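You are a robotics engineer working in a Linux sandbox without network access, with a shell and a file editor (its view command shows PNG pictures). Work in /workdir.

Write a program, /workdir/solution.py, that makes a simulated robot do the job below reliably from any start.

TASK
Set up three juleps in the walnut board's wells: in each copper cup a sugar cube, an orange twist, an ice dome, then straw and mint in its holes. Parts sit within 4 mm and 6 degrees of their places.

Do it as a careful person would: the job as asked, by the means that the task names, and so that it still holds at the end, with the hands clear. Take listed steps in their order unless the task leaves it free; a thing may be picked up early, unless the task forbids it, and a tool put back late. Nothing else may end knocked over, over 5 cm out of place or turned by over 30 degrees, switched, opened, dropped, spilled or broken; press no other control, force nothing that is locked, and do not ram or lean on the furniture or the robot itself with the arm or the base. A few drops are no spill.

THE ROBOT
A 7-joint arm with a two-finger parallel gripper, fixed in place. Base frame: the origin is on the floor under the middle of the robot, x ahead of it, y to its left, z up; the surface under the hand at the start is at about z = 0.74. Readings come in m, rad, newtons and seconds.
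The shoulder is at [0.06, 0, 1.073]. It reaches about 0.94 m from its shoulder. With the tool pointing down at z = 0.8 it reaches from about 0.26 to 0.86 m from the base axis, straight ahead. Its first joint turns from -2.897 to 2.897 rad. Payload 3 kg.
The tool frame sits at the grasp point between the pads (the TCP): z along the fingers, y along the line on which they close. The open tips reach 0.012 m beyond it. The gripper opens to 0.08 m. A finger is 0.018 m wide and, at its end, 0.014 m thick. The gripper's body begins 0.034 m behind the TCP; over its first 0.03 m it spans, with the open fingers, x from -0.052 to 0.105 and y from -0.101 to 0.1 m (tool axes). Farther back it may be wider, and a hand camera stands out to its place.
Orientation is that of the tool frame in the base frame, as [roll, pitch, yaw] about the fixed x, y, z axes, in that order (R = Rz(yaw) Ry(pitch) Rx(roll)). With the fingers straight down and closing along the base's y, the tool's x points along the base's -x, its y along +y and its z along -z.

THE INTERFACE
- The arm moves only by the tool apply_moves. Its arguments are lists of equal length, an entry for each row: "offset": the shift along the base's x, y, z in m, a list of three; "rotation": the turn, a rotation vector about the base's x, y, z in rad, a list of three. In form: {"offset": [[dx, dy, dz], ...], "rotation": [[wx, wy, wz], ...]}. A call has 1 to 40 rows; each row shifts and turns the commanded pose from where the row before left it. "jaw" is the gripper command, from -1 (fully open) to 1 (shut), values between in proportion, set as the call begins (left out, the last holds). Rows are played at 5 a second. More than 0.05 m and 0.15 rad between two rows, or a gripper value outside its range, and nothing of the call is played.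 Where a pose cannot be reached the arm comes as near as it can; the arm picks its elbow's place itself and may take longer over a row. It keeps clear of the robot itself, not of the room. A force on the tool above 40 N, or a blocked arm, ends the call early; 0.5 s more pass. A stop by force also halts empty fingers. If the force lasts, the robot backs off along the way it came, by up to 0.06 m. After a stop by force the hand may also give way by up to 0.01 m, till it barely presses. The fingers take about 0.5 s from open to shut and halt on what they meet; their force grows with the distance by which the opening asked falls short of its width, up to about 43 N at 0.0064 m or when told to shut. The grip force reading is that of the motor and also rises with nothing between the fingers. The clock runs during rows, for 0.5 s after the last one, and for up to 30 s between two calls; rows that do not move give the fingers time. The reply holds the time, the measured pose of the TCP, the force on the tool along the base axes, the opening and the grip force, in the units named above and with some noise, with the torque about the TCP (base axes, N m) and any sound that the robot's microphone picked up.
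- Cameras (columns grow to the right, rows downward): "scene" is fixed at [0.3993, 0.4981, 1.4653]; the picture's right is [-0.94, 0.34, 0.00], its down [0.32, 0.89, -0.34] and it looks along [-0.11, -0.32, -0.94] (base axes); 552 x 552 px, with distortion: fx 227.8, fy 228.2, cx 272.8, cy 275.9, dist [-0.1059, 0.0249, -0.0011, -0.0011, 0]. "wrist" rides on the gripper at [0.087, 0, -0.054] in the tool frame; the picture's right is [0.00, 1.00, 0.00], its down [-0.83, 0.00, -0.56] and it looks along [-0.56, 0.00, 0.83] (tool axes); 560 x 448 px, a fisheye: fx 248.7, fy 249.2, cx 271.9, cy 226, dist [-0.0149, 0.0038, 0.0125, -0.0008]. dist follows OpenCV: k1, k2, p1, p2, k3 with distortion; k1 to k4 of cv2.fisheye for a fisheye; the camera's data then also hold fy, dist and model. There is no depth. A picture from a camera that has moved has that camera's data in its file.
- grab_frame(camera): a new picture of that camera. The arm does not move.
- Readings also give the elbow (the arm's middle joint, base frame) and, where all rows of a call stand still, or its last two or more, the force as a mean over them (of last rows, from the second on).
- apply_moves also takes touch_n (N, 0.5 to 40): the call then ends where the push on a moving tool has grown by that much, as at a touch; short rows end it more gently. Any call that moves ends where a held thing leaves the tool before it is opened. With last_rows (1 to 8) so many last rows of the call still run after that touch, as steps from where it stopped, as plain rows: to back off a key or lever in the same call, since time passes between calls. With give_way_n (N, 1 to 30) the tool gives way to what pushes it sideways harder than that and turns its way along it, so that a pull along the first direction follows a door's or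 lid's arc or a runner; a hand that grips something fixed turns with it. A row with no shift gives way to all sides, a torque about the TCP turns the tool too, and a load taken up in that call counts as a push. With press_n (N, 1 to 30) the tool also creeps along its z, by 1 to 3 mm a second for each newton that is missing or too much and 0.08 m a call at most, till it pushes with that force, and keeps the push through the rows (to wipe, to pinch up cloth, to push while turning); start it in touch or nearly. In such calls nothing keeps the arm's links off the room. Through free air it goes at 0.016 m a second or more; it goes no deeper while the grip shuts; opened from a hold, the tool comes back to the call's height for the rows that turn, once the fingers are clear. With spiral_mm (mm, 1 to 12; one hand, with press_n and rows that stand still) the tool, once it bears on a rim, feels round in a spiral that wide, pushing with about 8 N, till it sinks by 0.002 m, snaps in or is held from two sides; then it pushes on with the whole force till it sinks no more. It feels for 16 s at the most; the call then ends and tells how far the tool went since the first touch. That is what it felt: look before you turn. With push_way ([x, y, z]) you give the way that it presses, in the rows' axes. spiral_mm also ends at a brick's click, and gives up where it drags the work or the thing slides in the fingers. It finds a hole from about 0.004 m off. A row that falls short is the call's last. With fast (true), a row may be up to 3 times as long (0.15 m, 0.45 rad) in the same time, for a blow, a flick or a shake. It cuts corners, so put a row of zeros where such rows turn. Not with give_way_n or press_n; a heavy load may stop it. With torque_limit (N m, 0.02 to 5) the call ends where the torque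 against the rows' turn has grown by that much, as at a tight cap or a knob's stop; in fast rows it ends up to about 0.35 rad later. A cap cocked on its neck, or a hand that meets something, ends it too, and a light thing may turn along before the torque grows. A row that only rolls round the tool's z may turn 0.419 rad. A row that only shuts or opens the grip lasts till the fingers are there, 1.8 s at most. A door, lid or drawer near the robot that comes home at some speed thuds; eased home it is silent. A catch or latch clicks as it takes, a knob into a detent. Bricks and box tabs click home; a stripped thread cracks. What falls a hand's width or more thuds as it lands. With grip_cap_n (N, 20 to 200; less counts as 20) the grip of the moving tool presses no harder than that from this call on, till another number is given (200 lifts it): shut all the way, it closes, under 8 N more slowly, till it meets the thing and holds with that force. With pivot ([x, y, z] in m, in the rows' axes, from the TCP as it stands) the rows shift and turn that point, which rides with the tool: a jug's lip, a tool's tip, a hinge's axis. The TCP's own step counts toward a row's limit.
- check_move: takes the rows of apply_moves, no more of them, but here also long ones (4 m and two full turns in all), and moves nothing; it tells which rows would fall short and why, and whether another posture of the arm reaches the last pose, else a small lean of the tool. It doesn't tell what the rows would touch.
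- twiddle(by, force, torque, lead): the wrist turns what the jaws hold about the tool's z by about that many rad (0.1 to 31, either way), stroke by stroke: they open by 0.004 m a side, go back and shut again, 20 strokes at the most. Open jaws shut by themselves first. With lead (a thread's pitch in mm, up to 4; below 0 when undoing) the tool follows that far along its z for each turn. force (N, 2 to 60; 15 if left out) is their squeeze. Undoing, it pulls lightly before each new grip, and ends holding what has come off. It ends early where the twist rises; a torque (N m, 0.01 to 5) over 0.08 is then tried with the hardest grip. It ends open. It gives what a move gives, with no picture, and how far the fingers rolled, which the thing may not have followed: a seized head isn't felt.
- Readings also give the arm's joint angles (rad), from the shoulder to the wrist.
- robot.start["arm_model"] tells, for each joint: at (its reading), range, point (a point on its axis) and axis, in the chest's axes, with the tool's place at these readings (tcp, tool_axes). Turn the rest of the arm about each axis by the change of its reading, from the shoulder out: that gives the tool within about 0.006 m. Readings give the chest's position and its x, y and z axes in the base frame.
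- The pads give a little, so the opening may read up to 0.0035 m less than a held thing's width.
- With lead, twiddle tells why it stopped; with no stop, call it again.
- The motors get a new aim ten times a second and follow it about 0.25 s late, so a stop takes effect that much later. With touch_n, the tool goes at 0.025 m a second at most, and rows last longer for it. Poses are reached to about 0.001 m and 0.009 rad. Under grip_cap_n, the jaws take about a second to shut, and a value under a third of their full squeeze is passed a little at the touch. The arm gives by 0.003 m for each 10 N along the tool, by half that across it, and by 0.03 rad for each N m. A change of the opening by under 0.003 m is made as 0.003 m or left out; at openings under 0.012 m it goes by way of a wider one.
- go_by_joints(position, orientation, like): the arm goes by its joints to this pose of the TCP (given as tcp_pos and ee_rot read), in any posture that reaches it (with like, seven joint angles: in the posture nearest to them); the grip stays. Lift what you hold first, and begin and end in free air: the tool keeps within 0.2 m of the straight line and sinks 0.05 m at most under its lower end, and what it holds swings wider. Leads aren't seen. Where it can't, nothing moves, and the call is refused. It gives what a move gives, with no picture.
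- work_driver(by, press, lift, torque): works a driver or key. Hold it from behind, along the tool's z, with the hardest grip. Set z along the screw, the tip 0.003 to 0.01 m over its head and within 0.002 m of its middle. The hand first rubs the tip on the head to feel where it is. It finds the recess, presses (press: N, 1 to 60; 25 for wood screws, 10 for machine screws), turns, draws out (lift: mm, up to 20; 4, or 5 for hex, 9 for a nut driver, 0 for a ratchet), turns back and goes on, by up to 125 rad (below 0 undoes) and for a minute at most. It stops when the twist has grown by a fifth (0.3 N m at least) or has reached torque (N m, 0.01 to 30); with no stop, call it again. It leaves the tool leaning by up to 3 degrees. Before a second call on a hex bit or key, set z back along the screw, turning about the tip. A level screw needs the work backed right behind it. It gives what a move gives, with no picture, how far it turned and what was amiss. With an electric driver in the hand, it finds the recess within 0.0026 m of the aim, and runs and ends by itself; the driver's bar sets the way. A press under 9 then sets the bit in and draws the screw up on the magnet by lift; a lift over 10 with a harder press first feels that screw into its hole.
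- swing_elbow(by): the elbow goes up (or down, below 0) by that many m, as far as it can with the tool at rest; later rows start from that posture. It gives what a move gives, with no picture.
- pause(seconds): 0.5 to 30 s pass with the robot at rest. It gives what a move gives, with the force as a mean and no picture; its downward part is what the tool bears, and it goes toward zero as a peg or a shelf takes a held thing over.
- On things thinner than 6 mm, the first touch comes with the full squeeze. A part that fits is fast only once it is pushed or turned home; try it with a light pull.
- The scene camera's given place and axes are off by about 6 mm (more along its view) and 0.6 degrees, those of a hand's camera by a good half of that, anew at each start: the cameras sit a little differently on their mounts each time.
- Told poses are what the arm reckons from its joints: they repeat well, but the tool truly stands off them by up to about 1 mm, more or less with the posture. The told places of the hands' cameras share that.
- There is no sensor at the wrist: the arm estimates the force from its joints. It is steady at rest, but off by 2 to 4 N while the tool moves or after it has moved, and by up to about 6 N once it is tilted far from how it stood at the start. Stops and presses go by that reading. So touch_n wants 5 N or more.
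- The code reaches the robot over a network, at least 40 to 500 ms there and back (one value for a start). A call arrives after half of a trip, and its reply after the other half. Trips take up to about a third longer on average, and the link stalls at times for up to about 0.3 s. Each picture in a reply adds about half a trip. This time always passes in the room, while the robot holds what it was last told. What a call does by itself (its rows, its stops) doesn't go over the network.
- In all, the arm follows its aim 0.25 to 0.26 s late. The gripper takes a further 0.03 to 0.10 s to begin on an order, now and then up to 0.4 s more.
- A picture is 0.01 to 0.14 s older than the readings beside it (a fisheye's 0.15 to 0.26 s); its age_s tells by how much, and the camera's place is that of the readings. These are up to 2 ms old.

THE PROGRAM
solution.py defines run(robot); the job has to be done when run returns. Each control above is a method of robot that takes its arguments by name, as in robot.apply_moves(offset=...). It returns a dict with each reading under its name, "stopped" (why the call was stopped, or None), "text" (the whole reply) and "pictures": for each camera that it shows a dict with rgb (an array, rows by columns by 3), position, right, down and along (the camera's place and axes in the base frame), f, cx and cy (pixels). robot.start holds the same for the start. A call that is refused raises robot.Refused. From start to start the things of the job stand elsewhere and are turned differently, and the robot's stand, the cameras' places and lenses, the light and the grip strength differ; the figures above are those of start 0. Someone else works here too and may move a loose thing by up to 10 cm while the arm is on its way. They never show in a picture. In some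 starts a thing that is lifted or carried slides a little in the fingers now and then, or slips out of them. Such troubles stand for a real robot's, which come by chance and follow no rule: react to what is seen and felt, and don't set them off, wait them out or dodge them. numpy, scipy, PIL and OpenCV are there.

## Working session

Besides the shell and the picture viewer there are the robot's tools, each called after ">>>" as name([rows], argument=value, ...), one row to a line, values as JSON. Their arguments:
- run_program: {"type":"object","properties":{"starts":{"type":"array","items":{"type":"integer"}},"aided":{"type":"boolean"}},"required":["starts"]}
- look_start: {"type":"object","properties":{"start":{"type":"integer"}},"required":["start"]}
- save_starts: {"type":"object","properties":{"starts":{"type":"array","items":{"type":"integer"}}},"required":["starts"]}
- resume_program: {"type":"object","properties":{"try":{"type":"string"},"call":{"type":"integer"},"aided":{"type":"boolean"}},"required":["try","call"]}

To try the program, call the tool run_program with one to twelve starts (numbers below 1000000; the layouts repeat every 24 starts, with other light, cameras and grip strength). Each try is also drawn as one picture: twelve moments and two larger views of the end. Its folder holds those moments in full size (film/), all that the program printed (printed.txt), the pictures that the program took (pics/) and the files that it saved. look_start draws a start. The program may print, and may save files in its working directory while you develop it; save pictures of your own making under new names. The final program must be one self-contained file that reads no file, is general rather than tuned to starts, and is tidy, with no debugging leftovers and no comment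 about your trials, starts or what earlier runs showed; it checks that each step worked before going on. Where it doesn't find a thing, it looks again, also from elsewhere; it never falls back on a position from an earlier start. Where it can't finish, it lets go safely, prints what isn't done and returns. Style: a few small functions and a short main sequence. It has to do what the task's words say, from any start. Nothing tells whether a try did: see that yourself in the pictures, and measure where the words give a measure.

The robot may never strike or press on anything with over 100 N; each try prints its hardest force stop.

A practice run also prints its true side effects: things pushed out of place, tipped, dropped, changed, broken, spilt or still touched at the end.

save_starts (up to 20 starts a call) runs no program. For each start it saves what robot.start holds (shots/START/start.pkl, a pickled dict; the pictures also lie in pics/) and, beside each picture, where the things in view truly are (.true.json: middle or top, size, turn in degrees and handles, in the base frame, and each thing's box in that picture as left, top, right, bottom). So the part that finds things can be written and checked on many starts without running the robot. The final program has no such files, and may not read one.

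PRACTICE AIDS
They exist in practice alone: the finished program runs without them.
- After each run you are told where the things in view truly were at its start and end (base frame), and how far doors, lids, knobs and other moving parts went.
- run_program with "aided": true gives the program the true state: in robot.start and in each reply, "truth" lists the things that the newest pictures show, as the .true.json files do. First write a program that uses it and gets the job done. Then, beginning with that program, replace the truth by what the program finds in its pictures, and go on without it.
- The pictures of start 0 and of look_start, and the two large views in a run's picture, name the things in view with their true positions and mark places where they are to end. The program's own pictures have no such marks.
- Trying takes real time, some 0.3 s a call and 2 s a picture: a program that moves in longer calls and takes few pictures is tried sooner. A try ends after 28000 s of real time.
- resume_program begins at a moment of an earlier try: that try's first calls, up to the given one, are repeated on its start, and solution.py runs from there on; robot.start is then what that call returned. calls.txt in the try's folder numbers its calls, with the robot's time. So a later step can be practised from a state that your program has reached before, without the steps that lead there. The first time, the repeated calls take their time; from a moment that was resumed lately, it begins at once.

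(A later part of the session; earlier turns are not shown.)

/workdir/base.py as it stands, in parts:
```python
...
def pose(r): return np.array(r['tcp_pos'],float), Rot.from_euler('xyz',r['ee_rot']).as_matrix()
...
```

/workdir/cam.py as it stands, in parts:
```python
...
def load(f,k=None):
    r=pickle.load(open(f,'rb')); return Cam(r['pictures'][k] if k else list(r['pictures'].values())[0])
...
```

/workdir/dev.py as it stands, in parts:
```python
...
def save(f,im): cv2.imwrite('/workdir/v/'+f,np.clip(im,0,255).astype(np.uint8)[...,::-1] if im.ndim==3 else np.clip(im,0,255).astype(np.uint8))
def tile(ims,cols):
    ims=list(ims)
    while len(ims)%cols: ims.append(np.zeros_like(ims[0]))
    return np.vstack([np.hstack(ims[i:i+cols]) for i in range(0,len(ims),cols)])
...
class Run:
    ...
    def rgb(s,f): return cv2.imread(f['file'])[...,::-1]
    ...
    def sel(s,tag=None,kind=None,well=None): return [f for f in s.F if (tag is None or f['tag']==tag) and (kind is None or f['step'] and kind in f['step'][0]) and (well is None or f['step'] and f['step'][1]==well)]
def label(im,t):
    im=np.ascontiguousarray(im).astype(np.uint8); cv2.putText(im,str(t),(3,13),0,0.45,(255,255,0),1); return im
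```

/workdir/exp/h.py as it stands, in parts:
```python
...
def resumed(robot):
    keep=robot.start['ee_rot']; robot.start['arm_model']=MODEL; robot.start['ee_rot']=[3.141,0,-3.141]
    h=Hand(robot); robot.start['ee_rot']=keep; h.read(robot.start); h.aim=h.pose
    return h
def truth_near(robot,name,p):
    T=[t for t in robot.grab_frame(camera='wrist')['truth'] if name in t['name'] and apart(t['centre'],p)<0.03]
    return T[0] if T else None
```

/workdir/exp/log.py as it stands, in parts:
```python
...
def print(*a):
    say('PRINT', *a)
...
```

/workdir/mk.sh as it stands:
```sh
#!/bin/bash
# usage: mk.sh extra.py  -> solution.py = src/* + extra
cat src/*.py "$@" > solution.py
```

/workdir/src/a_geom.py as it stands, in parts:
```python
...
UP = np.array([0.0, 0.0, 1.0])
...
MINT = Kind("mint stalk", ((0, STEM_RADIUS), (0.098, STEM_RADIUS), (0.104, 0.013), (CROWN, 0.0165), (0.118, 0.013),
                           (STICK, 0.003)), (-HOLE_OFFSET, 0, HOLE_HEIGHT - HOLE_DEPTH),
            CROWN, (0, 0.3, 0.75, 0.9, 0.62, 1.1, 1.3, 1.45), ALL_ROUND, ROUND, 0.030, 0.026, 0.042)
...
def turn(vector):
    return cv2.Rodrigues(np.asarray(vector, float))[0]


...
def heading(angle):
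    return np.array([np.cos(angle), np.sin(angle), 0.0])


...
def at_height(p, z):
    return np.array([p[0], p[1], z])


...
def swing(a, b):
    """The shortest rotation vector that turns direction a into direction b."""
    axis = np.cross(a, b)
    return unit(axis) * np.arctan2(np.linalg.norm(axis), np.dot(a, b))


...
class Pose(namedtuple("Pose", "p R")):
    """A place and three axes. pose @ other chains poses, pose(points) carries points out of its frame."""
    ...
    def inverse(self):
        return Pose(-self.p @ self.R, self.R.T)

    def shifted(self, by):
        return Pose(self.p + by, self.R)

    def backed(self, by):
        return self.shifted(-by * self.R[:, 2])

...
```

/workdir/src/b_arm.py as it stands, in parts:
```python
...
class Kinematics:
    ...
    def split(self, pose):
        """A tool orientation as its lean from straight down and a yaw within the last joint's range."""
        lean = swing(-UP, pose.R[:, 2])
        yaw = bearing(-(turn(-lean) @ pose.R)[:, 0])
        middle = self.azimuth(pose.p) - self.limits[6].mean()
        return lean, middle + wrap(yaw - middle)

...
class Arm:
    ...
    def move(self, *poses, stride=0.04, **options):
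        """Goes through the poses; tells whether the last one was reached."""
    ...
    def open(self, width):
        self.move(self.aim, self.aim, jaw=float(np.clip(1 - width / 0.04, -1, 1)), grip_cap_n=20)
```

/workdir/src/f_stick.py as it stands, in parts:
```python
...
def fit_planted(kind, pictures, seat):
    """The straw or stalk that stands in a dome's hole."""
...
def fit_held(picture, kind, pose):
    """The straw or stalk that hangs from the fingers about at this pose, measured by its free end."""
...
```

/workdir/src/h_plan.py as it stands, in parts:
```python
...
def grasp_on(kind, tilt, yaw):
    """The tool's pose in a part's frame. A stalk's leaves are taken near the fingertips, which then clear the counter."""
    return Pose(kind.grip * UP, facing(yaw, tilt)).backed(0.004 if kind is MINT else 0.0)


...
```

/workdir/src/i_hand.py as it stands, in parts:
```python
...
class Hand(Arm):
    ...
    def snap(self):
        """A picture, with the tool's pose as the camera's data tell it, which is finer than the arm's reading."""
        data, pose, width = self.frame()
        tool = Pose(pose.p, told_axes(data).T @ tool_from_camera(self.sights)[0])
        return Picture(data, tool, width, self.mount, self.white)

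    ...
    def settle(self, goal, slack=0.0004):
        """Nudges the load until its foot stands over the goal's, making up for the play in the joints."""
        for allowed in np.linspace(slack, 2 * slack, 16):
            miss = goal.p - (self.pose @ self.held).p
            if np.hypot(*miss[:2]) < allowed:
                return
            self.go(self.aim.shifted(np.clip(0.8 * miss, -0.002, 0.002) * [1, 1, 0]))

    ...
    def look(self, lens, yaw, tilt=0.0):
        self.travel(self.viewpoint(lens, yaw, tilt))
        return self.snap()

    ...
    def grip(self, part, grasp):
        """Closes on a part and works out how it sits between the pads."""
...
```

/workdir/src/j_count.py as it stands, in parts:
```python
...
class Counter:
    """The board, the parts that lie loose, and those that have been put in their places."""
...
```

>>> run_program(starts=[48,78], aided=true)

```text
start 48: the program ran to its end; ended at 43 s after 38 calls; force stops 0; side effects: jl straw1 broken; picture: runs/040_start48/film.png
truly, at the start (base frame, m): walnut serving board middle [0.359, 0.505, 0.751], turned -45.0 degrees; copper julep cup middle [0.257, 0.393, 0.787], turned 1.0 degrees; white sugar cube middle [0.515, 0.318, 0.751], turned -47.0 degrees; orange twist middle [0.546, 0.284, 0.751], turned -53.0 degrees; crushed ice dome middle [0.389, 0.632, 0.784], turned -44.0 degrees; black paper straw middle [0.626, 0.495, 0.808], turned -40.0 degrees; mint stalk middle [0.386, 0.177, 0.749], turned 53.0 degrees; copper julep cup middle [0.07, 0.505, 0.787], turned -133.0 degrees; white sugar cube middle [0.549, 0.35, 0.751], turned -40.0 degrees; orange twist middle [0.581, 0.316, 0.751], turned -47.0 degrees; crushed ice dome middle [0.452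, 0.571, 0.784], turned -44.0 degrees; black paper straw middle [0.664, 0.463, 0.808], turned -40.0 degrees; mint stalk middle [0.751, 0.5, 0.749], turned -64.0 degrees; copper julep cup middle [0.338, 0.747, 0.787], turned -44.0 degrees; white sugar cube middle [0.584, 0.382, 0.751], turned -33.0 degrees; orange twist middle [0.615, 0.348, 0.751], turned -41.0 degrees
truly, at the end (base frame, m): walnut serving board middle [0.359, 0.505, 0.751], turned -45.0 degrees; copper julep cup middle [0.257, 0.393, 0.787], turned 1.0 degrees; white sugar cube middle [0.515, 0.318, 0.751], turned -47.0 degrees; orange twist middle [0.546, 0.284, 0.751], turned -53.0 degrees; crushed ice dome middle [0.389, 0.632, 0.784], turned -44.0 degrees; black paper straw middle [0.626, 0.496, 0.808], turned -26.0 degrees; mint stalk middle [0.386, 0.177, 0.749], turned 53.0 degrees; copper julep cup middle [0.07, 0.505, 0.787], turned -133.0 degrees; white sugar cube middle [0.549, 0.35, 0.751], turned -40.0 degrees; orange twist middle [0.581, 0.316, 0.751], turned -47.0 degrees; crushed ice dome middle [0.452, 0.571, 0.784], turned -44.0 degrees; black paper straw middle [0.663, 0.463, 0.809], turned -42.0 degrees; mint stalk middle [0.751, 0.5, 0.749], turned -64.0 degrees; copper julep cup middle [0.338, 0.747, 0.787], turned -44.0 degrees; white sugar cube middle [0.584, 0.382, 0.751], turned -33.0 degrees; orange twist middle [0.615, 0.348, 0.751], turned -41.0 degrees
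5 time_s: 18.9
tcp_pos: [0.626, 0.4954, 0.8597]
ee_rot: [-3.141, 0.0, -2.325]
contact_force: [-1.3, 0.4, -0.9]
mean force: [-1.28, 0.46, -0.86]
moment: [0.02, -0.15, -0.18]
grip_width: 0.0124
finger_force: 0.1
joint angles: [0.679, 0.892, 0.056, 1.257, -0.052, 0.995, -0.073]
elbow: [0.289, 0.1909, 1.207]
chest position: [-0.0, 0.0001, 1.0729]
chest axes: [[1.0, 0.0, 0.0], [0.0, 1.0, 0.0], [0.0, 0.0, 1.0]]
fingers rolled: -0.105
strokes: 1
after [0. 0. 0.] [-0.  -0.   0.1] 0.0124 0.1
   0.8597 0.0124 0.2 ([0.624, 0.496, 0.809], 1)
   0.8794 0.0124 0.0 ([0.624, 0.496, 0.809], 1)
   0.8988 0.0124 0.0 ([0.624, 0.496, 0.809], 1)
   0.8988 0.0124 0.1 ([0.624, 0.496, 0.809], 1)
9 time_s: 35.4
tcp_pos: [0.6641, 0.4631, 0.8602]
ee_rot: [-3.14, 0.002, -2.386]
contact_force: [-2.1, 0.2, -1.8]
mean force: [-2.18, 0.2, -1.7]
moment: [0.11, -0.1, -0.03]
grip_width: 0.0116
finger_force: 0.0
joint angles: [0.62, 0.927, 0.052, 1.192, -0.051, 1.021, -0.079]
elbow: [0.3031, 0.179, 1.1969]
chest position: [-0.0, 0.0001, 1.0729]
chest axes: [[1.0, 0.0, 0.0], [0.0, 1.0, 0.0], [0.0, 0.0, 1.0]]
fingers rolled: -0.105
strokes: 1
after [0. 0. 0.] [ 0.  -0.   0.1] 0.0116 0.0
   0.8602 0.0116 0.1 ([0.664, 0.466, 0.809], 3)
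   0.88 0.0116 0.0 ([0.663, 0.464, 0.809], 1)
   0.9 0.0116 0.1 ([0.664, 0.463, 0.809], 1)
   0.9 0.0116 0.1 ([0.663, 0.463, 0.809], 1)

start 78: the program ran to its end; ended at 49 s after 38 calls; force stops 0; side effects: jl straw0 broken; jl straw1 broken; picture: runs/040_start78/film.png
truly, at the start (base frame, m): walnut serving board middle [0.436, 0.186, 0.751], turned -178.0 degrees; copper julep cup middle [0.425, 0.31, 0.787], turned 74.0 degrees; white sugar cube middle [0.528, 0.044, 0.751], turned -86.0 degrees; orange twist middle [0.532, -0.002, 0.751], turned -92.0 degrees; crushed ice dome middle [0.665, 0.322, 0.784], turned -93.0 degrees; black paper straw middle [0.741, 0.036, 0.808], turned -88.0 degrees; mint stalk middle [0.468, 0.052, 0.749], turned -3.0 degrees; copper julep cup middle [0.758, 0.155, 0.787], turned 89.0 degrees; white sugar cube middle [0.575, 0.047, 0.751], turned -79.0 degrees; orange twist middle [0.579, 0.001, 0.751], turned -86.0 degrees; crushed ice dome middle [0.661, 0.234, 0.784], turned -93.0 degrees; black paper straw middle [0.742, -0.014, 0.808], turned -88.0 degrees; mint stalk middle [0.864, -0.062, 0.8], turned -89.0 degrees; copper julep cup middle [0.758, 0.418, 0.787], turned -169.0 degrees; white sugar cube middle [0.622, 0.05, 0.751], turned -72.0 degrees; orange twist middle [0.625, 0.004, 0.751], turned -80.0 degrees
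truly, at the end (base frame, m): walnut serving board middle [0.436, 0.186, 0.751], turned -178.0 degrees; copper julep cup middle [0.425, 0.31, 0.787], turned 74.0 degrees; white sugar cube middle [0.528, 0.044, 0.751], turned -86.0 degrees; orange twist middle [0.532, -0.002, 0.751], turned -92.0 degrees; crushed ice dome middle [0.665, 0.322, 0.784], turned -93.0 degrees; black paper straw middle [0.74, 0.036, 0.808], turned -95.0 degrees; mint stalk middle [0.468, 0.052, 0.749], turned -3.0 degrees; copper julep cup middle [0.758, 0.155, 0.787], turned 89.0 degrees; white sugar cube middle [0.575, 0.047, 0.751], turned -79.0 degrees; orange twist middle [0.579, 0.001, 0.751], turned -86.0 degrees; crushed ice dome middle [0.661, 0.234, 0.784], turned -93.0 degrees; black paper straw middle [0.742, -0.02, 0.808], turned -79.0 degrees; mint stalk middle [0.864, -0.062, 0.8], turned -89.0 degrees; copper julep cup middle [0.758, 0.418, 0.787], turned -169.0 degrees; white sugar cube middle [0.622, 0.05, 0.751], turned -72.0 degrees; orange twist middle [0.625, 0.004, 0.751], turned -80.0 degrees
5 time_s: 20.8
tcp_pos: [0.7405, 0.0359, 0.8608]
ee_rot: [-3.14, -0.002, -2.992]
contact_force: [1.2, -0.1, 0.3]
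mean force: [1.18, -0.05, 0.22]
moment: [-0.14, 0.14, 0.07]
grip_width: 0.0113
finger_force: 0.2
joint angles: [-0.117, 0.668, 0.195, 1.672, -0.168, 0.82, 0.003]
elbow: [0.319, -0.014, 1.2711]
chest position: [0.0, 0.0001, 1.073]
chest axes: [[1.0, 0.0, 0.0], [0.0, 1.0, 0.0], [0.0, 0.0, 1.0]]
fingers rolled: -0.105
strokes: 1
after [-0. -0.  0.] [-0.   0.   0.1] 0.0113 0.2
   0.8608 0.0113 0.0 ([0.74, 0.036, 0.808], 0)
   0.8806 0.0113 0.0 ([0.74, 0.036, 0.808], 0)
   0.9005 0.0113 0.1 ([0.74, 0.036, 0.808], 0)
   0.9004 0.0113 0.1 ([0.74, 0.036, 0.808], 0)
9 time_s: 39.2
tcp_pos: [0.7422, -0.0138, 0.8597]
ee_rot: [3.14, 0.004, -3.063]
contact_force: [1.2, -0.1, 0.9]
mean force: [1.42, -0.04, 0.92]
moment: [-0.18, -0.01, 0.08]
grip_width: 0.0107
finger_force: 0.0
joint angles: [-0.159, 0.667, 0.159, 1.672, -0.131, 0.81, -0.023]
elbow: [0.3178, -0.028, 1.2709]
chest position: [0.0, 0.0001, 1.073]
chest axes: [[1.0, 0.0, 0.0], [0.0, 1.0, 0.0], [0.0, 0.0, 1.0]]
fingers rolled: -0.105
strokes: 1
after [0. 0. 0.] [ 0.  -0.   0.1] 0.0107 0.0
   0.8598 0.0107 0.2 ([0.742, -0.015, 0.809], 2)
   0.8794 0.0107 0.0 ([0.742, -0.015, 0.809], 2)
   0.8989 0.0107 0.1 ([0.741, -0.019, 0.808], 6)
   0.8989 0.0107 0.1 ([0.741, -0.019, 0.808], 6)
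```

```bash
cd /workdir && cut -c1-700 runs/040_start48/printed.txt; grep -v "^[0-9]* " runs/040_start78/printed.txt | cut -c1-200
```

```text
5 time_s: 18.9
tcp_pos: [0.626, 0.4954, 0.8597]
ee_rot: [-3.141, 0.0, -2.325]
contact_force: [-1.3, 0.4, -0.9]
mean force: [-1.28, 0.46, -0.86]
moment: [0.02, -0.15, -0.18]
grip_width: 0.0124
finger_force: 0.1
joint angles: [0.679, 0.892, 0.056, 1.257, -0.052, 0.995, -0.073]
elbow: [0.289, 0.1909, 1.207]
chest position: [-0.0, 0.0001, 1.0729]
chest axes: [[1.0, 0.0, 0.0], [0.0, 1.0, 0.0], [0.0, 0.0, 1.0]]
fingers rolled: -0.105
strokes: 1
after [0. 0. 0.] [-0.  -0.   0.1] 0.0124 0.1
   0.8597 0.0124 0.2 ([0.624, 0.496, 0.809], 1)
   0.8794 0.0124 0.0 ([0.624, 0.496, 0.809], 1)
   0.8988 0.0124 0.0 ([0.624, 0.496, 0.809], 1)
   0.8988 0.0124 0.1 ([0.624, 0.496, 0.809], 1)
9 time_s: 35.4
tcp_pos: [0.6641, 0.4631, 0.8602]
ee_rot: [-3.14, 0.002, -2.386]
contact_force: [-2.1, 0.2, -1.8]
mean force: [-2.18, 0.2, -1.7]
moment: [0.11, -0.1, -0.03]
grip_width: 0.0116
finger_force: 0.0
joint angles: [0.62, 0.927, 0.052, 1.192, -0.051, 1.021, -0.079]
elbow: [0.3031, 0.179, 1.1969]
chest position: [-0.0, 0.0001, 1.0729]
chest axes: [[1.0, 0.0, 0.0], [0.0, 1.0, 0.0], [0.0, 0.0, 1.0]]
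fingers rolled: -0.105
strokes: 1
after [0. 0. 0.] [ 0.  -0.   0.1] 0.0116 0.0
   0.8602 0.0116 0.1 ([0.664, 0.466, 0.809], 3)
   0.88 0.0116 0.0 ([0.663, 0.464, 0.809], 1)
   0.9 0.0116 0.1 ([0.664, 0.463, 0.809], 1)
   0.9 0.0116 0.1 ([0.663, 0.463, 0.809], 1)
tcp_pos: [0.7405, 0.0359, 0.8608]
ee_rot: [-3.14, -0.002, -2.992]
contact_force: [1.2, -0.1, 0.3]
mean force: [1.18, -0.05, 0.22]
moment: [-0.14, 0.14, 0.07]
grip_width: 0.0113
finger_force: 0.2
joint angles: [-0.117, 0.668, 0.195, 1.672, -0.168, 0.82, 0.003]
elbow: [0.319, -0.014, 1.2711]
chest position: [0.0, 0.0001, 1.073]
chest axes: [[1.0, 0.0, 0.0], [0.0, 1.0, 0.0], [0.0, 0.0, 1.0]]
fingers rolled: -0.105
strokes: 1
after [-0. -0.  0.] [-0.   0.   0.1] 0.0113 0.2
tcp_pos: [0.7422, -0.0138, 0.8597]
ee_rot: [3.14, 0.004, -3.063]
contact_force: [1.2, -0.1, 0.9]
mean force: [1.42, -0.04, 0.92]
moment: [-0.18, -0.01, 0.08]
grip_width: 0.0107
finger_force: 0.0
joint angles: [-0.159, 0.667, 0.159, 1.672, -0.131, 0.81, -0.023]
elbow: [0.3178, -0.028, 1.2709]
chest position: [0.0, 0.0001, 1.073]
chest axes: [[1.0, 0.0, 0.0], [0.0, 1.0, 0.0], [0.0, 0.0, 1.0]]
fingers rolled: -0.105
strokes: 1
after [0. 0. 0.] [ 0.  -0.   0.1] 0.0107 0.0
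```

```bash
cd /workdir && cat > t21.py <<'EOF'
from dev import *
for s in (72,78,74,81):
    L=pickle.load(open(f'runs/039_start{s}/log.pkl','rb')); C=[(i,c) for i,c in enumerate(L['calls']) if c['tag'].endswith('pinch_lightly')]
    runs=np.split(np.arange(len(C)),np.where(np.diff([i for i,c in C])>1)[0]+1)
    print('==',s)
    for r in runs[:8]:
        cs=[C[k][1] for k in r]; out=[]
        for j in range(0,len(cs)-1,3):
            a,b=cs[j],cs[j+1]
            out.append('%.1f'%(b['grip_width']*1e3)+('(%.1f,%.1f)'%(a['finger_force'],b['finger_force']) if max(a['finger_force'],b['finger_force'])>0.35 else ''))
        print(C[r[0]][0],' '.join(out))
EOF
python t21.py; cat exp/s3.py | head -30; cat runs/038_start48/printed.txt | head -20 | cut -c1-300
```

```text
== 72
787 7.1 8.5 8.8 7.8 7.8 7.8 7.5 8.8 7.8 7.8 7.5 7.1 8.2 8.5 8.8 7.5 6.8(2.2,1.4) 7.5 7.5 7.1 8.5 7.1 8.2 6.8(1.4,1.1) 7.5
877 7.1 8.2 8.2 6.8(1.6,1.3) 7.5 7.1 6.8(2.2,1.1) 7.5 8.2 8.2 7.5 8.8 7.8 7.5 7.1 8.2 7.5 7.1 8.5 6.8(0.6,0.9) 7.5 7.1 8.5 6.8(0.8,0.5) 7.5
967 7.5 6.8 7.8 7.8 7.5 7.1 8.2 8.5 7.1 8.5 7.8 7.8 7.5 7.8 7.5 6.8(1.4,1.2) 7.5 7.1 8.2 8.5 7.8 7.8 7.5 6.8(0.6,0.5) 7.5
1057 7.5 7.1 8.2 8.5 8.8 7.8 7.8 7.5 7.8 7.8 7.5 8.8 7.8 7.5 6.8(1.0,0.2) 7.8 7.8 7.1 8.8 7.1 6.8(0.8,1.3) 7.5 7.1 8.5 6.8(1.6,1.1)
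1147 7.1 8.5 7.1 7.8 7.8 7.8 7.5 8.8 7.8 7.5 7.1 8.2 8.5 7.1 8.2 8.5 6.8(1.0,0.5) 7.5 7.1 8.5 7.5 7.1 8.5 6.8(2.9,2.2)
1730 7.8 7.5 7.8 7.5 7.1 8.5 8.8 7.8 7.1 7.5 7.1 8.2 8.5 6.8(0.9,1.3) 7.8 7.5 7.1 8.5 7.8 7.5 7.5 6.8(2.1,2.2)
1946 7.5 8.8 7.8 7.8 7.5 7.1 8.5 8.8 7.8 7.5 8.8 7.5 6.8(0.4,0.6) 7.5 7.1 8.5 6.8 7.8 7.5 6.8(1.7,1.6)
== 78
1454 7.5(2.6,2.6)
1492 7.5(0.9,0.5) 7.5(1.3,0.5) 8.7 7.5 7.2(1.4,1.2) 8.4 7.8 7.8 7.5 9.0 7.8 7.5(0.6,0.0) 8.7 7.8 7.8 7.5 7.8 7.8 7.8 7.5 7.8 7.8 7.8 6.4 6.1
1582 7.0 7.8 7.5 9.0 8.1 8.1 8.4 8.7 6.7 6.1 8.4 9.0 7.8 7.5 7.8 7.8 7.8 7.5 7.8 7.8 7.8 6.7 7.5 6.1 7.8
1691 7.2(1.8,1.6)
2012 7.5 7.2 8.4 8.7 7.5 7.0 8.1 8.4 9.0 7.8 7.5 8.7 7.5 7.5 6.4 8.7 7.5 6.4 8.7 7.5 7.5 7.8 7.8 7.8 7.0
2102 7.0 8.1 8.1 8.4 7.8 7.8 7.8 6.7 7.2 8.4 8.7 7.5 7.8 7.8 7.8 7.5 6.4 8.4 6.1 8.4 8.7 6.7 6.7 6.7 6.4
2192 6.7 7.2 8.4 9.0 7.8 7.8 7.8 7.5 7.2 8.4 8.7 6.7 6.4 8.7 7.5 6.4 8.7 7.8 7.0 8.1 7.8 7.8 7.8 7.5 6.1
2282 6.4 8.7 7.5 7.2 8.4 9.0 7.8 7.5 6.4 6.4 8.7 7.5 6.1 8.4 8.7 7.5 7.8 7.5 6.1 8.4 7.8 7.8 7.8 7.5 7.0
== 74
766 7.6 7.6 9.0 7.8 7.4 8.8 7.1(1.0,0.3) 8.3 8.7 7.1(1.7,1.3) 8.3 7.1(2.7,2.4)
973 7.8 7.1 8.5 9.0 7.1(1.2,1.4) 8.3 8.4 9.0 7.1(0.9,0.4) 7.6 7.0(0.1,3.7)
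== 81
1816 7.5 9.0 7.0(1.2,0.9) 8.1 8.4 8.7 7.0(0.8,0.7) 8.1 7.8 7.0(0.8,0.5) 7.0(1.2,1.5) 6.7(1.5,1.9)

def run(robot):
    a=Arm(robot); out=open('log.txt','w')
    def jaw(w,n=5):
        r=robot.apply_moves(offset=[[0,0,0]]*n,rotation=[[0,0,0]]*n,jaw=1-w/40,grip_cap_n=20); a.read(r); f=r['finger_force']
        return '%.1f'%(r['grip_width']*1e3)+('/%.1f'%f if f>0.25 else '')
    T=[t for t in robot.start['truth'] if 'paper straw' in t['name']]
    c=np.mean([t['centre'] for t in T],0); az=a.joints.azimuth(c)
    a.move(Pose(at_height(c-0.05*heading(az),1.03),facing(az))); a.move(a.aim)
    T=[np.array(t['centre']) for t in robot.grab_frame(camera='wrist')['truth'] if 'paper straw' in t['name']]
    if len(T)==2: T.append(2*T[1]-T[0])
    for frm in (18,13,10.5): print('free',frm,*[jaw(frm,2)+'>'+jaw(6.8) for _ in range(9)],file=out)
    row=bearing(T[0]-T[-1]); yaw=az+wrap(row+np.pi/2-az,np.pi)
    for t,(frm,w) in zip(T,((18,6.9),(10.5,6.9),(13,6.5))):
        G=Pose(at_height(t,0.859),facing(yaw)); jaw(18)
        a.move(G.shifted(0.06*UP)); a.move(G,touch_n=6); a.move(a.aim)
        print('straw',frm,w,*[(jaw(frm,2),jaw(w))[1] for _ in range(14)],file=out)
        jaw(18); a.move(G.shifted(0.06*UP))
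    out.close()
delta [-1.7 -0.9 -3.5] M [  467.    468.7 -1523.2]
```

```bash
cd /workdir && for d in runs/037_start*; do echo $d; cat $d/log.txt | sed 's/[0-9.]*>//g'; done; for d in runs/036_start*; do echo $d; cat $d/log.txt | cut -c1-220 | head -8; done
```

```text
runs/037_start1
free 18 7.2 6.6 7.2 6.6 7.2 6.3 6.6 6.9 6.3
free 13 6.6 7.2 6.3 6.3 6.9 7.5 7.2 6.3 6.3
free 10.5 6.9 6.0 6.3 6.3 6.9 7.5 6.9 6.0 6.0
straw 18 6.9 7.2/2.3 7.5 6.9/3.3 6.9/3.1 7.2/1.9 6.9/2.5 7.8 7.8 7.8 7.5 7.2/0.5 8.1 6.9/3.1 7.2/1.5
straw 10.5 6.9 7.5 7.5 7.2/1.6 7.2/2.9 6.9/3.6 7.2/1.4 7.2/1.4 6.9/2.6 6.9/3.1 6.9/3.0 6.9/2.7 6.9/3.3 6.9/3.2 6.9/3.3
straw 13 6.5 6.9/2.9 6.9/3.2 6.9/2.9 6.9/3.1 6.9/3.3 6.9/3.0 6.9/3.1 6.9/3.0 6.9/2.7 6.9/3.3 6.9/3.0 6.9/3.2 6.9/3.5 6.9/3.1
runs/037_start11
free 18 5.9 5.9 5.9 6.2 6.2 6.5 7.0 5.9 5.9
free 13 5.9 7.8 7.6 7.0 6.2 6.2 6.2 6.5 7.0
free 10.5 6.2 6.5 7.0 7.8 7.6 7.6 10.5/7.0 7.8 7.6
straw 18 6.9 7.0 6.2 6.5 6.7 7.6 7.0 6.5 7.0 6.2 6.5 6.7 7.3 6.7 7.8
straw 10.5 6.9 7.3 6.7 7.8 7.3 7.0 6.2 6.5 7.0 6.2 5.9 5.9 5.9 6.2 6.7
straw 13 6.5 7.3 6.7 7.3 6.5 7.3 6.5 7.0 6.2 6.5 6.7 5.7 7.3 6.7 7.3
runs/037_start2
free 18 6.8 6.8 7.6 7.0 7.2 6.4 6.8 7.6 6.8
free 13 7.8 7.6 7.0 6.0 6.0 6.2 6.4 6.8 7.6
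free 10.5 6.2 6.2 6.4 6.8 5.8 7.6 7.4 7.6 7.0
straw 18 6.9 7.0/2.6 7.0/3.5 7.0/3.0 7.0/3.1 7.0/2.9 7.0/3.4 7.0/2.8 7.0/1.9 7.0/3.7 7.0/2.5 7.0/2.6 7.2 7.0/1.5 7.0/2.9
straw 10.5 6.9 7.0/1.0 7.0/2.0 7.0/1.5 7.0/2.4 7.0/0.3 7.0/2.3 7.0/2.6 7.0/3.4 7.0/3.1 7.0/2.9 7.0/1.0 7.0/2.9 7.0/2.8 7.0/3.4
straw 13 6.5 7.0/2.8 7.0/3.2 7.0/2.9 7.0/3.0 7.0/2.7 7.0/3.7 7.0/3.2 7.0/3.5 7.0/2.6 7.0/2.6 7.0/2.9 7.0/2.4 7.0/3.0 7.0/3.2
runs/037_start48
free 18 8.0 7.6 9.2 8.4 6.4 6.4 8.4 7.6 6.0
free 13 8.0 8.4 8.4 6.0 8.0 8.0 8.4 6.0 8.0
free 10.5 6.0 12.0 8.0 8.0 6.4 6.4 6.0 7.6 8.4
straw 18 6.9 8.0 8.8/0.3 8.0 8.8 8.8 7.2/4.4 8.8 8.8 8.4 7.2/1.8 8.4 8.8 8.4 7.6
straw 10.5 6.9 8.4 7.2 7.6 7.6 8.0 8.4 8.4 7.2/4.4 8.0 8.4 8.4 7.2/2.7 8.0 8.0
straw 13 6.5 6.4 7.2 7.2 8.0 8.0 8.0 8.0 8.0 8.0 6.8 7.6 7.6 6.8 6.4
runs/036_start1
runs/036_start2
runs/036_start48
runs/036_start5cat: runs/036_start1/log.txt: No such file or directory
cat: runs/036_start2/log.txt: No such file or directory
cat: runs/036_start48/log.txt: No such file or directory
cat: runs/036_start5/log.txt: No such file or directory
```

```bash
cd /workdir && cat > exp/m5.py <<'EOF'
def run(robot):
    h=resumed(robot); h.open(0.045); h.move(Pose(at_height(h.aim.p,1.05),h.aim.R))
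    h.mount=np.array([-0.0009,-0.002,0.0044,-0.0028,-0.0006,-0.0028]); h.white=np.array([238.,209,186])
    seat=Pose(np.array([0.5598,0.2187,0.819]),turn(np.radians(-88)*UP)); S=seat.inverse()
    def tr():
        t=truth_near(robot,'mint',seat.p); return t and '%s t%d'%(S(t['centre'])[:2]*1e3,t['tilt'])
    def see():
        h.open(0.06)
        M=fit_planted(MINT,[h.look(seat.p+0.205*UP-0.1*heading(y),y,0.3) for y in (-0.8,0.75,2.3)],seat.p)
        print('    seen foot',S(M.foot)[:2]*1e3,'mouth',S(M.pose(0.056*UP))[:2]*1e3,'tilt %.1f q %.2f'%(np.degrees(np.arccos(M.way[2])),M.quality),tr()); return M
    M=see(); first=True
    for dz,steps in TRIALS:
        if M.quality<0.6: break
        print(dz,steps)
        g=grasp_on(MINT,0,np.pi/2-M.yaw); G=M.pose@g
        h.open(0.042); h.move(Pose(at_height(h.aim.p,1.0),h.aim.R),G.backed(0.06)); h.move(G.backed(0.01)); h.move(G); h.move(G)
        h.grip(M,g)
        def goal(z): 
            now=h.pose@h.held
            return Pose(seat.p+z*UP,turn(swing(now.R[:,2],UP))@now.R)@h.held.inverse()
        h.move(goal(0.003),stride=0.004); h.move(goal(0.09),stride=0.015)
        for _ in range(2):
            pic=h.snap(); st=fit_held(pic,MINT,pic.tool@h.held); print('    held moved',(st.foot-(pic.tool@h.held).p)@pic.tool.R*1e3,'q %.2f'%st.quality)
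            h.held=pic.tool.inverse()@st.pose; h.move(goal(0.09))
        print('    air',tr())
        h.move(goal(0.062)); h.settle(seat); h.move(goal(0.004),stride=0.01); h.settle(seat)
        h.move(h.aim.shifted(UP*(seat.p[2]+dz*1e-3-(h.pose@h.held).p[2]))); h.move(h.aim)
        now=h.pose@h.held; print('    est foot',S(now.p)*1e3,'mouth',S(now(0.056*UP))[:2]*1e3,'w %.1f f %.1f'%(h.width*1e3,h.squeeze),tr())
        h.load=None; w=h.width
        for s in steps:
            h.open(w+s*1e-3); h.move(h.aim); print('      open w %.1f f %.1f'%(h.width*1e3,h.squeeze),tr())
        h.move(h.aim.backed(0.05),stride=0.015); M=see()
TRIALS=[(0,(12,)),(0,(1.2,12)),(1,(1.2,12)),(-1,(1.2,12)),(0,(-0.3,2.7,12)),(2,(1.2,12)),(0,(1.2,12)),(0,(12,))]
EOF
./mk.sh exp/h.py exp/m5.py
```

```text
(no output)
```

>>> resume_program(try="024_start17", call=196, aided=true)

```text
start 17: the program crashed; ended at 627 s after 321 calls; force stops 0; side effects: jl straw1 broken; jl straw2 broken; picture: runs/041_start17/film.png
truly, at the start (base frame, m): walnut serving board middle [0.56, 0.12, 0.751], turned -90.0 degrees; copper julep cup middle [0.612, 0.33, 0.787], turned -146.0 degrees; white sugar cube middle [0.484, -0.078, 0.751], turned -96.0 degrees; orange twist middle [0.479, -0.124, 0.751], turned -102.0 degrees; crushed ice dome middle [0.68, 0.223, 0.784], turned -90.0 degrees; black paper straw middle [0.776, -0.057, 0.808], turned -85.0 degrees; mint stalk middle [0.436, 0.128, 0.749], turned -136.0 degrees; copper julep cup middle [0.779, 0.131, 0.787], turned -84.0 degrees; white sugar cube middle [0.53, -0.084, 0.751], turned -89.0 degrees; orange twist middle [0.525, -0.129, 0.751], turned -96.0 degrees; crushed ice dome middle [0.68, 0.135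, 0.784], turned -90.0 degrees; black paper straw middle [0.78, -0.107, 0.808], turned -85.0 degrees; mint stalk middle [0.788, 0.234, 0.749], turned 28.0 degrees; copper julep cup middle [0.717, 0.347, 0.787], turned 100.0 degrees; white sugar cube middle [0.577, -0.089, 0.751], turned -82.0 degrees; orange twist middle [0.572, -0.135, 0.751], turned -90.0 degrees
truly, at the end (base frame, m): walnut serving board middle [0.56, 0.12, 0.751], turned -90.0 degrees; copper julep cup middle [0.56, 0.208, 0.799], turned -146.0 degrees; crushed ice dome middle [0.559, 0.206, 0.837], turned -86.0 degrees; black paper straw middle [0.559, 0.191, 0.882], turned -64.0 degrees; mint stalk middle [0.542, 0.402, 0.802], turned -111.0 degrees; copper julep cup middle [0.561, 0.121, 0.799], turned -84.0 degrees; crushed ice dome middle [0.56, 0.12, 0.837], turned -90.0 degrees; black paper straw middle [0.561, 0.104, 0.881], turned -76.0 degrees; mint stalk middle [0.788, 0.234, 0.749], turned 28.0 degrees; copper julep cup middle [0.56, 0.031, 0.799], turned 100.0 degrees; crushed ice dome middle [0.56, 0.031, 0.837], turned -90.0 degrees; ice pan middle [0.68, 0.135, 0.745], turned -90.0 degrees; green bitters bottle middle [0.53, 0.435, 0.792], turned -90.0 degrees; orange bitters bottle middle [0.66, 0.435, 0.792], turned -90.0 degrees; red bitters bottle middle [0.595, 0.472, 0.792], turned -90.0 degrees; yellow bitters bottle middle [0.53, 0.51, 0.792], turned -90.0 degrees
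n w 31.4 f 1.8 [-3.3 -0.7] t6
      open w 41.4 f 0.0 [-3.3 -0.7] t6
    seen foot [ 3.2 -1.4] mouth [-2.3 -0.3] tilt 5.7 q 1.00 [-3.3 -0.7] t6
1 (1.2, 12)
    held moved [-2.3  1.  -0. ] q 0.97
    held moved [-0.3  0.1 -0. ] q 0.98
    air [-0.3  1.2] t2
    est foot [0.  0.9 1.2] mouth [0.1 0.7] w 30.0 f 12.7 [0.7 0.2] t1
      open w 31.4 f 1.9 [-3.3 -0.7] t6
      open w 42.5 f 0.0 [-3.3 -0.7] t6
    seen foot [ 2.7 -1.7] mouth [-2.5 -0.4] tilt 5.5 q 1.00 [-3.3 -0.7] t6
-1 (1.2, 12)
    held moved [-2.1  2.1 -0. ] q 0.97
    held moved [-0.3  0.  -0. ] q 0.98
    air [0.8 2.2] t1
    est foot [-0.3  0.2 -0. ] mouth [ 0.  -0.3] w 30.0 f 12.7 [ 0.7 -0.8] t1
      open w 31.4 f 0.6 [-3.3 -0.7] t6
      open w 42.2 f 0.1 [-3.3 -0.7] t6
    seen foot [2.4 0.1] mouth [-2.7 -0.4] tilt 5.3 q 1.00 [-3.3 -0.7] t6
0 (-0.3, 2.7, 12)
    held moved [-1.8  1.9 -0. ] q 0.98
    held moved [-0.3  0.2 -0. ] q 1.00
    air [-0.2  2.2] t1
    est foot [ 0.   0.  -0.2] mouth [ 0.4 -0.1] w 30.0 f 11.3 [ 0.7 -0.8] t1
      open w 29.2 f 21.9 [ 0.7 -0.8] t1
      open w 32.2 f 0.0 [-3.3 -0.7] t6
      open w 42.2 f 0.1 [-3.3 -0.7] t6
    seen foot [2.6 0. ] mouth [-2.6 -0.2] tilt 5.3 q 1.00 [-3.3 -0.7] t6
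2 (1.2, 12)
    held moved [-2.1  3.3 -0. ] q 0.98
    held moved [ 0.3  0.5 -0. ] q 1.00
    air [-1.2  2.2] t1
    est foot [ 0.  -0.4  1.2] mouth [ 0.6 -0.6] w 29.6 f 10.3 [ 1.6 -3.9] t3
      open w 31.1 f 0.9 [-0.4 -2.8] t3
      open w 42.2 f 0.1 [-3.3 -0.7] t8
    seen foot [ 3.  -5.3] mouth [-2.9 -0.5] tilt 7.8 q 1.00 [-3.3 -0.7] t8
0 (1.2, 12)
    held moved [-5.2  1.  -0.1] q 0.98
    held moved [-0.   0.2 -0. ] q 1.00
    air [-2.2  4.3] t2
Traceback (most recent call last):
  File "solution.py", line 1644, in run
    h.move(goal(0.062)); h.settle(seat); h.move(goal(0.004),stride=0.01); h.settle(seat)
                                                                          ~~~~~~~~^^^^^^
  File "solution.py", line 1205, in settle
    self.go(self.aim.shifted(np.clip(0.8 * miss, -0.002, 0.002) * [1, 1, 0]))
    ~~~~~~~^^^^^^^^^^^^^^^^^^^^^^^^^^^^^^^^^^^^^^^^^^^^^^^^^^^^^^^^^^^^^^^^^^
  File "solution.py", line 1158, in go
    raise Trouble(f"a {self.load.kind.name} slipped from the fingers")
<run_path>.Trouble: a mint stalk slipped from the fingers
```

```bash
cd /workdir && cut -c1-200 runs/041_start17/printed.txt
```

```text
    seen foot [ 3.4 -2.9] mouth [-2.1  2.8] tilt 8.1 q 1.00 [-3.2  3.3] t8
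0 (12,)
    held moved [-3.5 -0.3 -0. ] q 0.97
    held moved [-0.1 -0.2 -0. ] q 0.97
    air [1.7 0.1] t2
    est foot [0.5 0.3 0.5] mouth [0.8 0.4] w 30.0 f 12.8 [1.7 0.1] t1
      open w 42.2 f 0.0 [-3.3  1.3] t6
    seen foot [ 3.2 -0.4] mouth [-2.2  0.8] tilt 5.7 q 1.00 [-3.3  1.3] t6
0 (1.2, 12)
    held moved [-2.2  1.2 -0. ] q 0.96
    held moved [-0.1 -0.  -0. ] q 0.98
    air [0.7 1.2] t1
    est foot [ 0.  -0.4 -0. ] mouth [ 0.3 -0.4] w 30.0 f 12.2 [ 0.7 -0.8] t1
      open w 31.4 f 1.8 [-3.3 -0.7] t6
      open w 41.4 f 0.0 [-3.3 -0.7] t6
    seen foot [ 3.2 -1.4] mouth [-2.3 -0.3] tilt 5.7 q 1.00 [-3.3 -0.7] t6
1 (1.2, 12)
    held moved [-2.3  1.  -0. ] q 0.97
    held moved [-0.3  0.1 -0. ] q 0.98
    air [-0.3  1.2] t2
    est foot [0.  0.9 1.2] mouth [0.1 0.7] w 30.0 f 12.7 [0.7 0.2] t1
      open w 31.4 f 1.9 [-3.3 -0.7] t6
      open w 42.5 f 0.0 [-3.3 -0.7] t6
    seen foot [ 2.7 -1.7] mouth [-2.5 -0.4] tilt 5.5 q 1.00 [-3.3 -0.7] t6
-1 (1.2, 12)
    held moved [-2.1  2.1 -0. ] q 0.97
    held moved [-0.3  0.  -0. ] q 0.98
    air [0.8 2.2] t1
    est foot [-0.3  0.2 -0. ] mouth [ 0.  -0.3] w 30.0 f 12.7 [ 0.7 -0.8] t1
      open w 31.4 f 0.6 [-3.3 -0.7] t6
      open w 42.2 f 0.1 [-3.3 -0.7] t6
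    seen foot [2.4 0.1] mouth [-2.7 -0.4] tilt 5.3 q 1.00 [-3.3 -0.7] t6
0 (-0.3, 2.7, 12)
    held moved [-1.8  1.9 -0. ] q 0.98
    held moved [-0.3  0.2 -0. ] q 1.00
    air [-0.2  2.2] t1
    est foot [ 0.   0.  -0.2] mouth [ 0.4 -0.1] w 30.0 f 11.3 [ 0.7 -0.8] t1
      open w 29.2 f 21.9 [ 0.7 -0.8] t1
      open w 32.2 f 0.0 [-3.3 -0.7] t6
      open w 42.2 f 0.1 [-3.3 -0.7] t6
    seen foot [2.6 0. ] mouth [-2.6 -0.2] tilt 5.3 q 1.00 [-3.3 -0.7] t6
2 (1.2, 12)
    held moved [-2.1  3.3 -0. ] q 0.98
    held moved [ 0.3  0.5 -0. ] q 1.00
    air [-1.2  2.2] t1
    est foot [ 0.  -0.4  1.2] mouth [ 0.6 -0.6] w 29.6 f 10.3 [ 1.6 -3.9] t3
      open w 31.1 f 0.9 [-0.4 -2.8] t3
      open w 42.2 f 0.1 [-3.3 -0.7] t8
    seen foot [ 3.  -5.3] mouth [-2.9 -0.5] tilt 7.8 q 1.00 [-3.3 -0.7] t8
0 (1.2, 12)
    held moved [-5.2  1.  -0.1] q 0.98
    held moved [-0.   0.2 -0. ] q 1.00
    air [-2.2  4.3] t2
Traceback (most recent call last):
  File "solution.py", line 1644, in run
    h.move(goal(0.062)); h.settle(seat); h.move(goal(0.004),stride=0.01); h.settle(seat)
                                                                          ~~~~~~~~^^^^^^
  File "solution.py", line 1205, in settle
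    self.go(self.aim.shifted(np.clip(0.8 * miss, -0.002, 0.002) * [1, 1, 0]))
    ~~~~~~~^^^^^^^^^^^^^^^^^^^^^^^^^^^^^^^^^^^^^^^^^^^^^^^^^^^^^^^^^^^^^^^^^^
  File "solution.py", line 1158, in go
    raise Trouble(f"a {self.load.kind.name} slipped from the fingers")
<run_path>.Trouble: a mint stalk slipped from the fingers
```

```bash
cd /workdir && cat > t22.py <<'EOF'
from dev import *
ims=[]
def crop(R,f,t): ims.append(label(cv2.resize(R.rgb(f)[60:330,137:407],(400,400),interpolation=cv2.INTER_CUBIC),t))
R=Run('039_start72'); fs=R.sel('stand_up/frame'); crop(R,fs[0],'72 stand_up')
fs=R.sel('thread_in/frame','straw',1); crop(R,fs[0],'72 straw hi'); crop(R,fs[1],'72 straw lo')
R=Run('039_start79'); fs=R.sel('thread_in/frame','straw'); crop(R,fs[0],'79 straw q<.6')
R=Run('039_start73'); crop(R,R.sel('set_in/frame','cup')[0],'73 cup tilt2'); crop(R,R.sel('set_in/frame','dome')[0],'73 dome')
save('a.png',tile(ims,3))
EOF
python - <<'EOF'
import pickle,collections
L=pickle.load(open('/workdir/runs/039_start72/log.pkl','rb')); print(collections.Counter(f['tag'] for f in L['frames']))
EOF
sed -i "s#/frame'#'#g" t22.py; python t22.py
```

```text
Counter({'': 125, 'inspect': 86, 'fetch/look_closely': 69, 'survey': 38, 'thread_in': 37, 'lay_out/fetch/look_closely': 36, 'fetch/take': 19, 'fetch/take/grip': 15, 'fetch': 15, 'drop_in/level': 13, 'set_in': 12, 'stand_up/take': 11, 'stand_up/take/grip': 11, 'stand_up': 11, 'drop_in': 10, 'lay_out/fetch/take': 10, 'recover': 8})
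```

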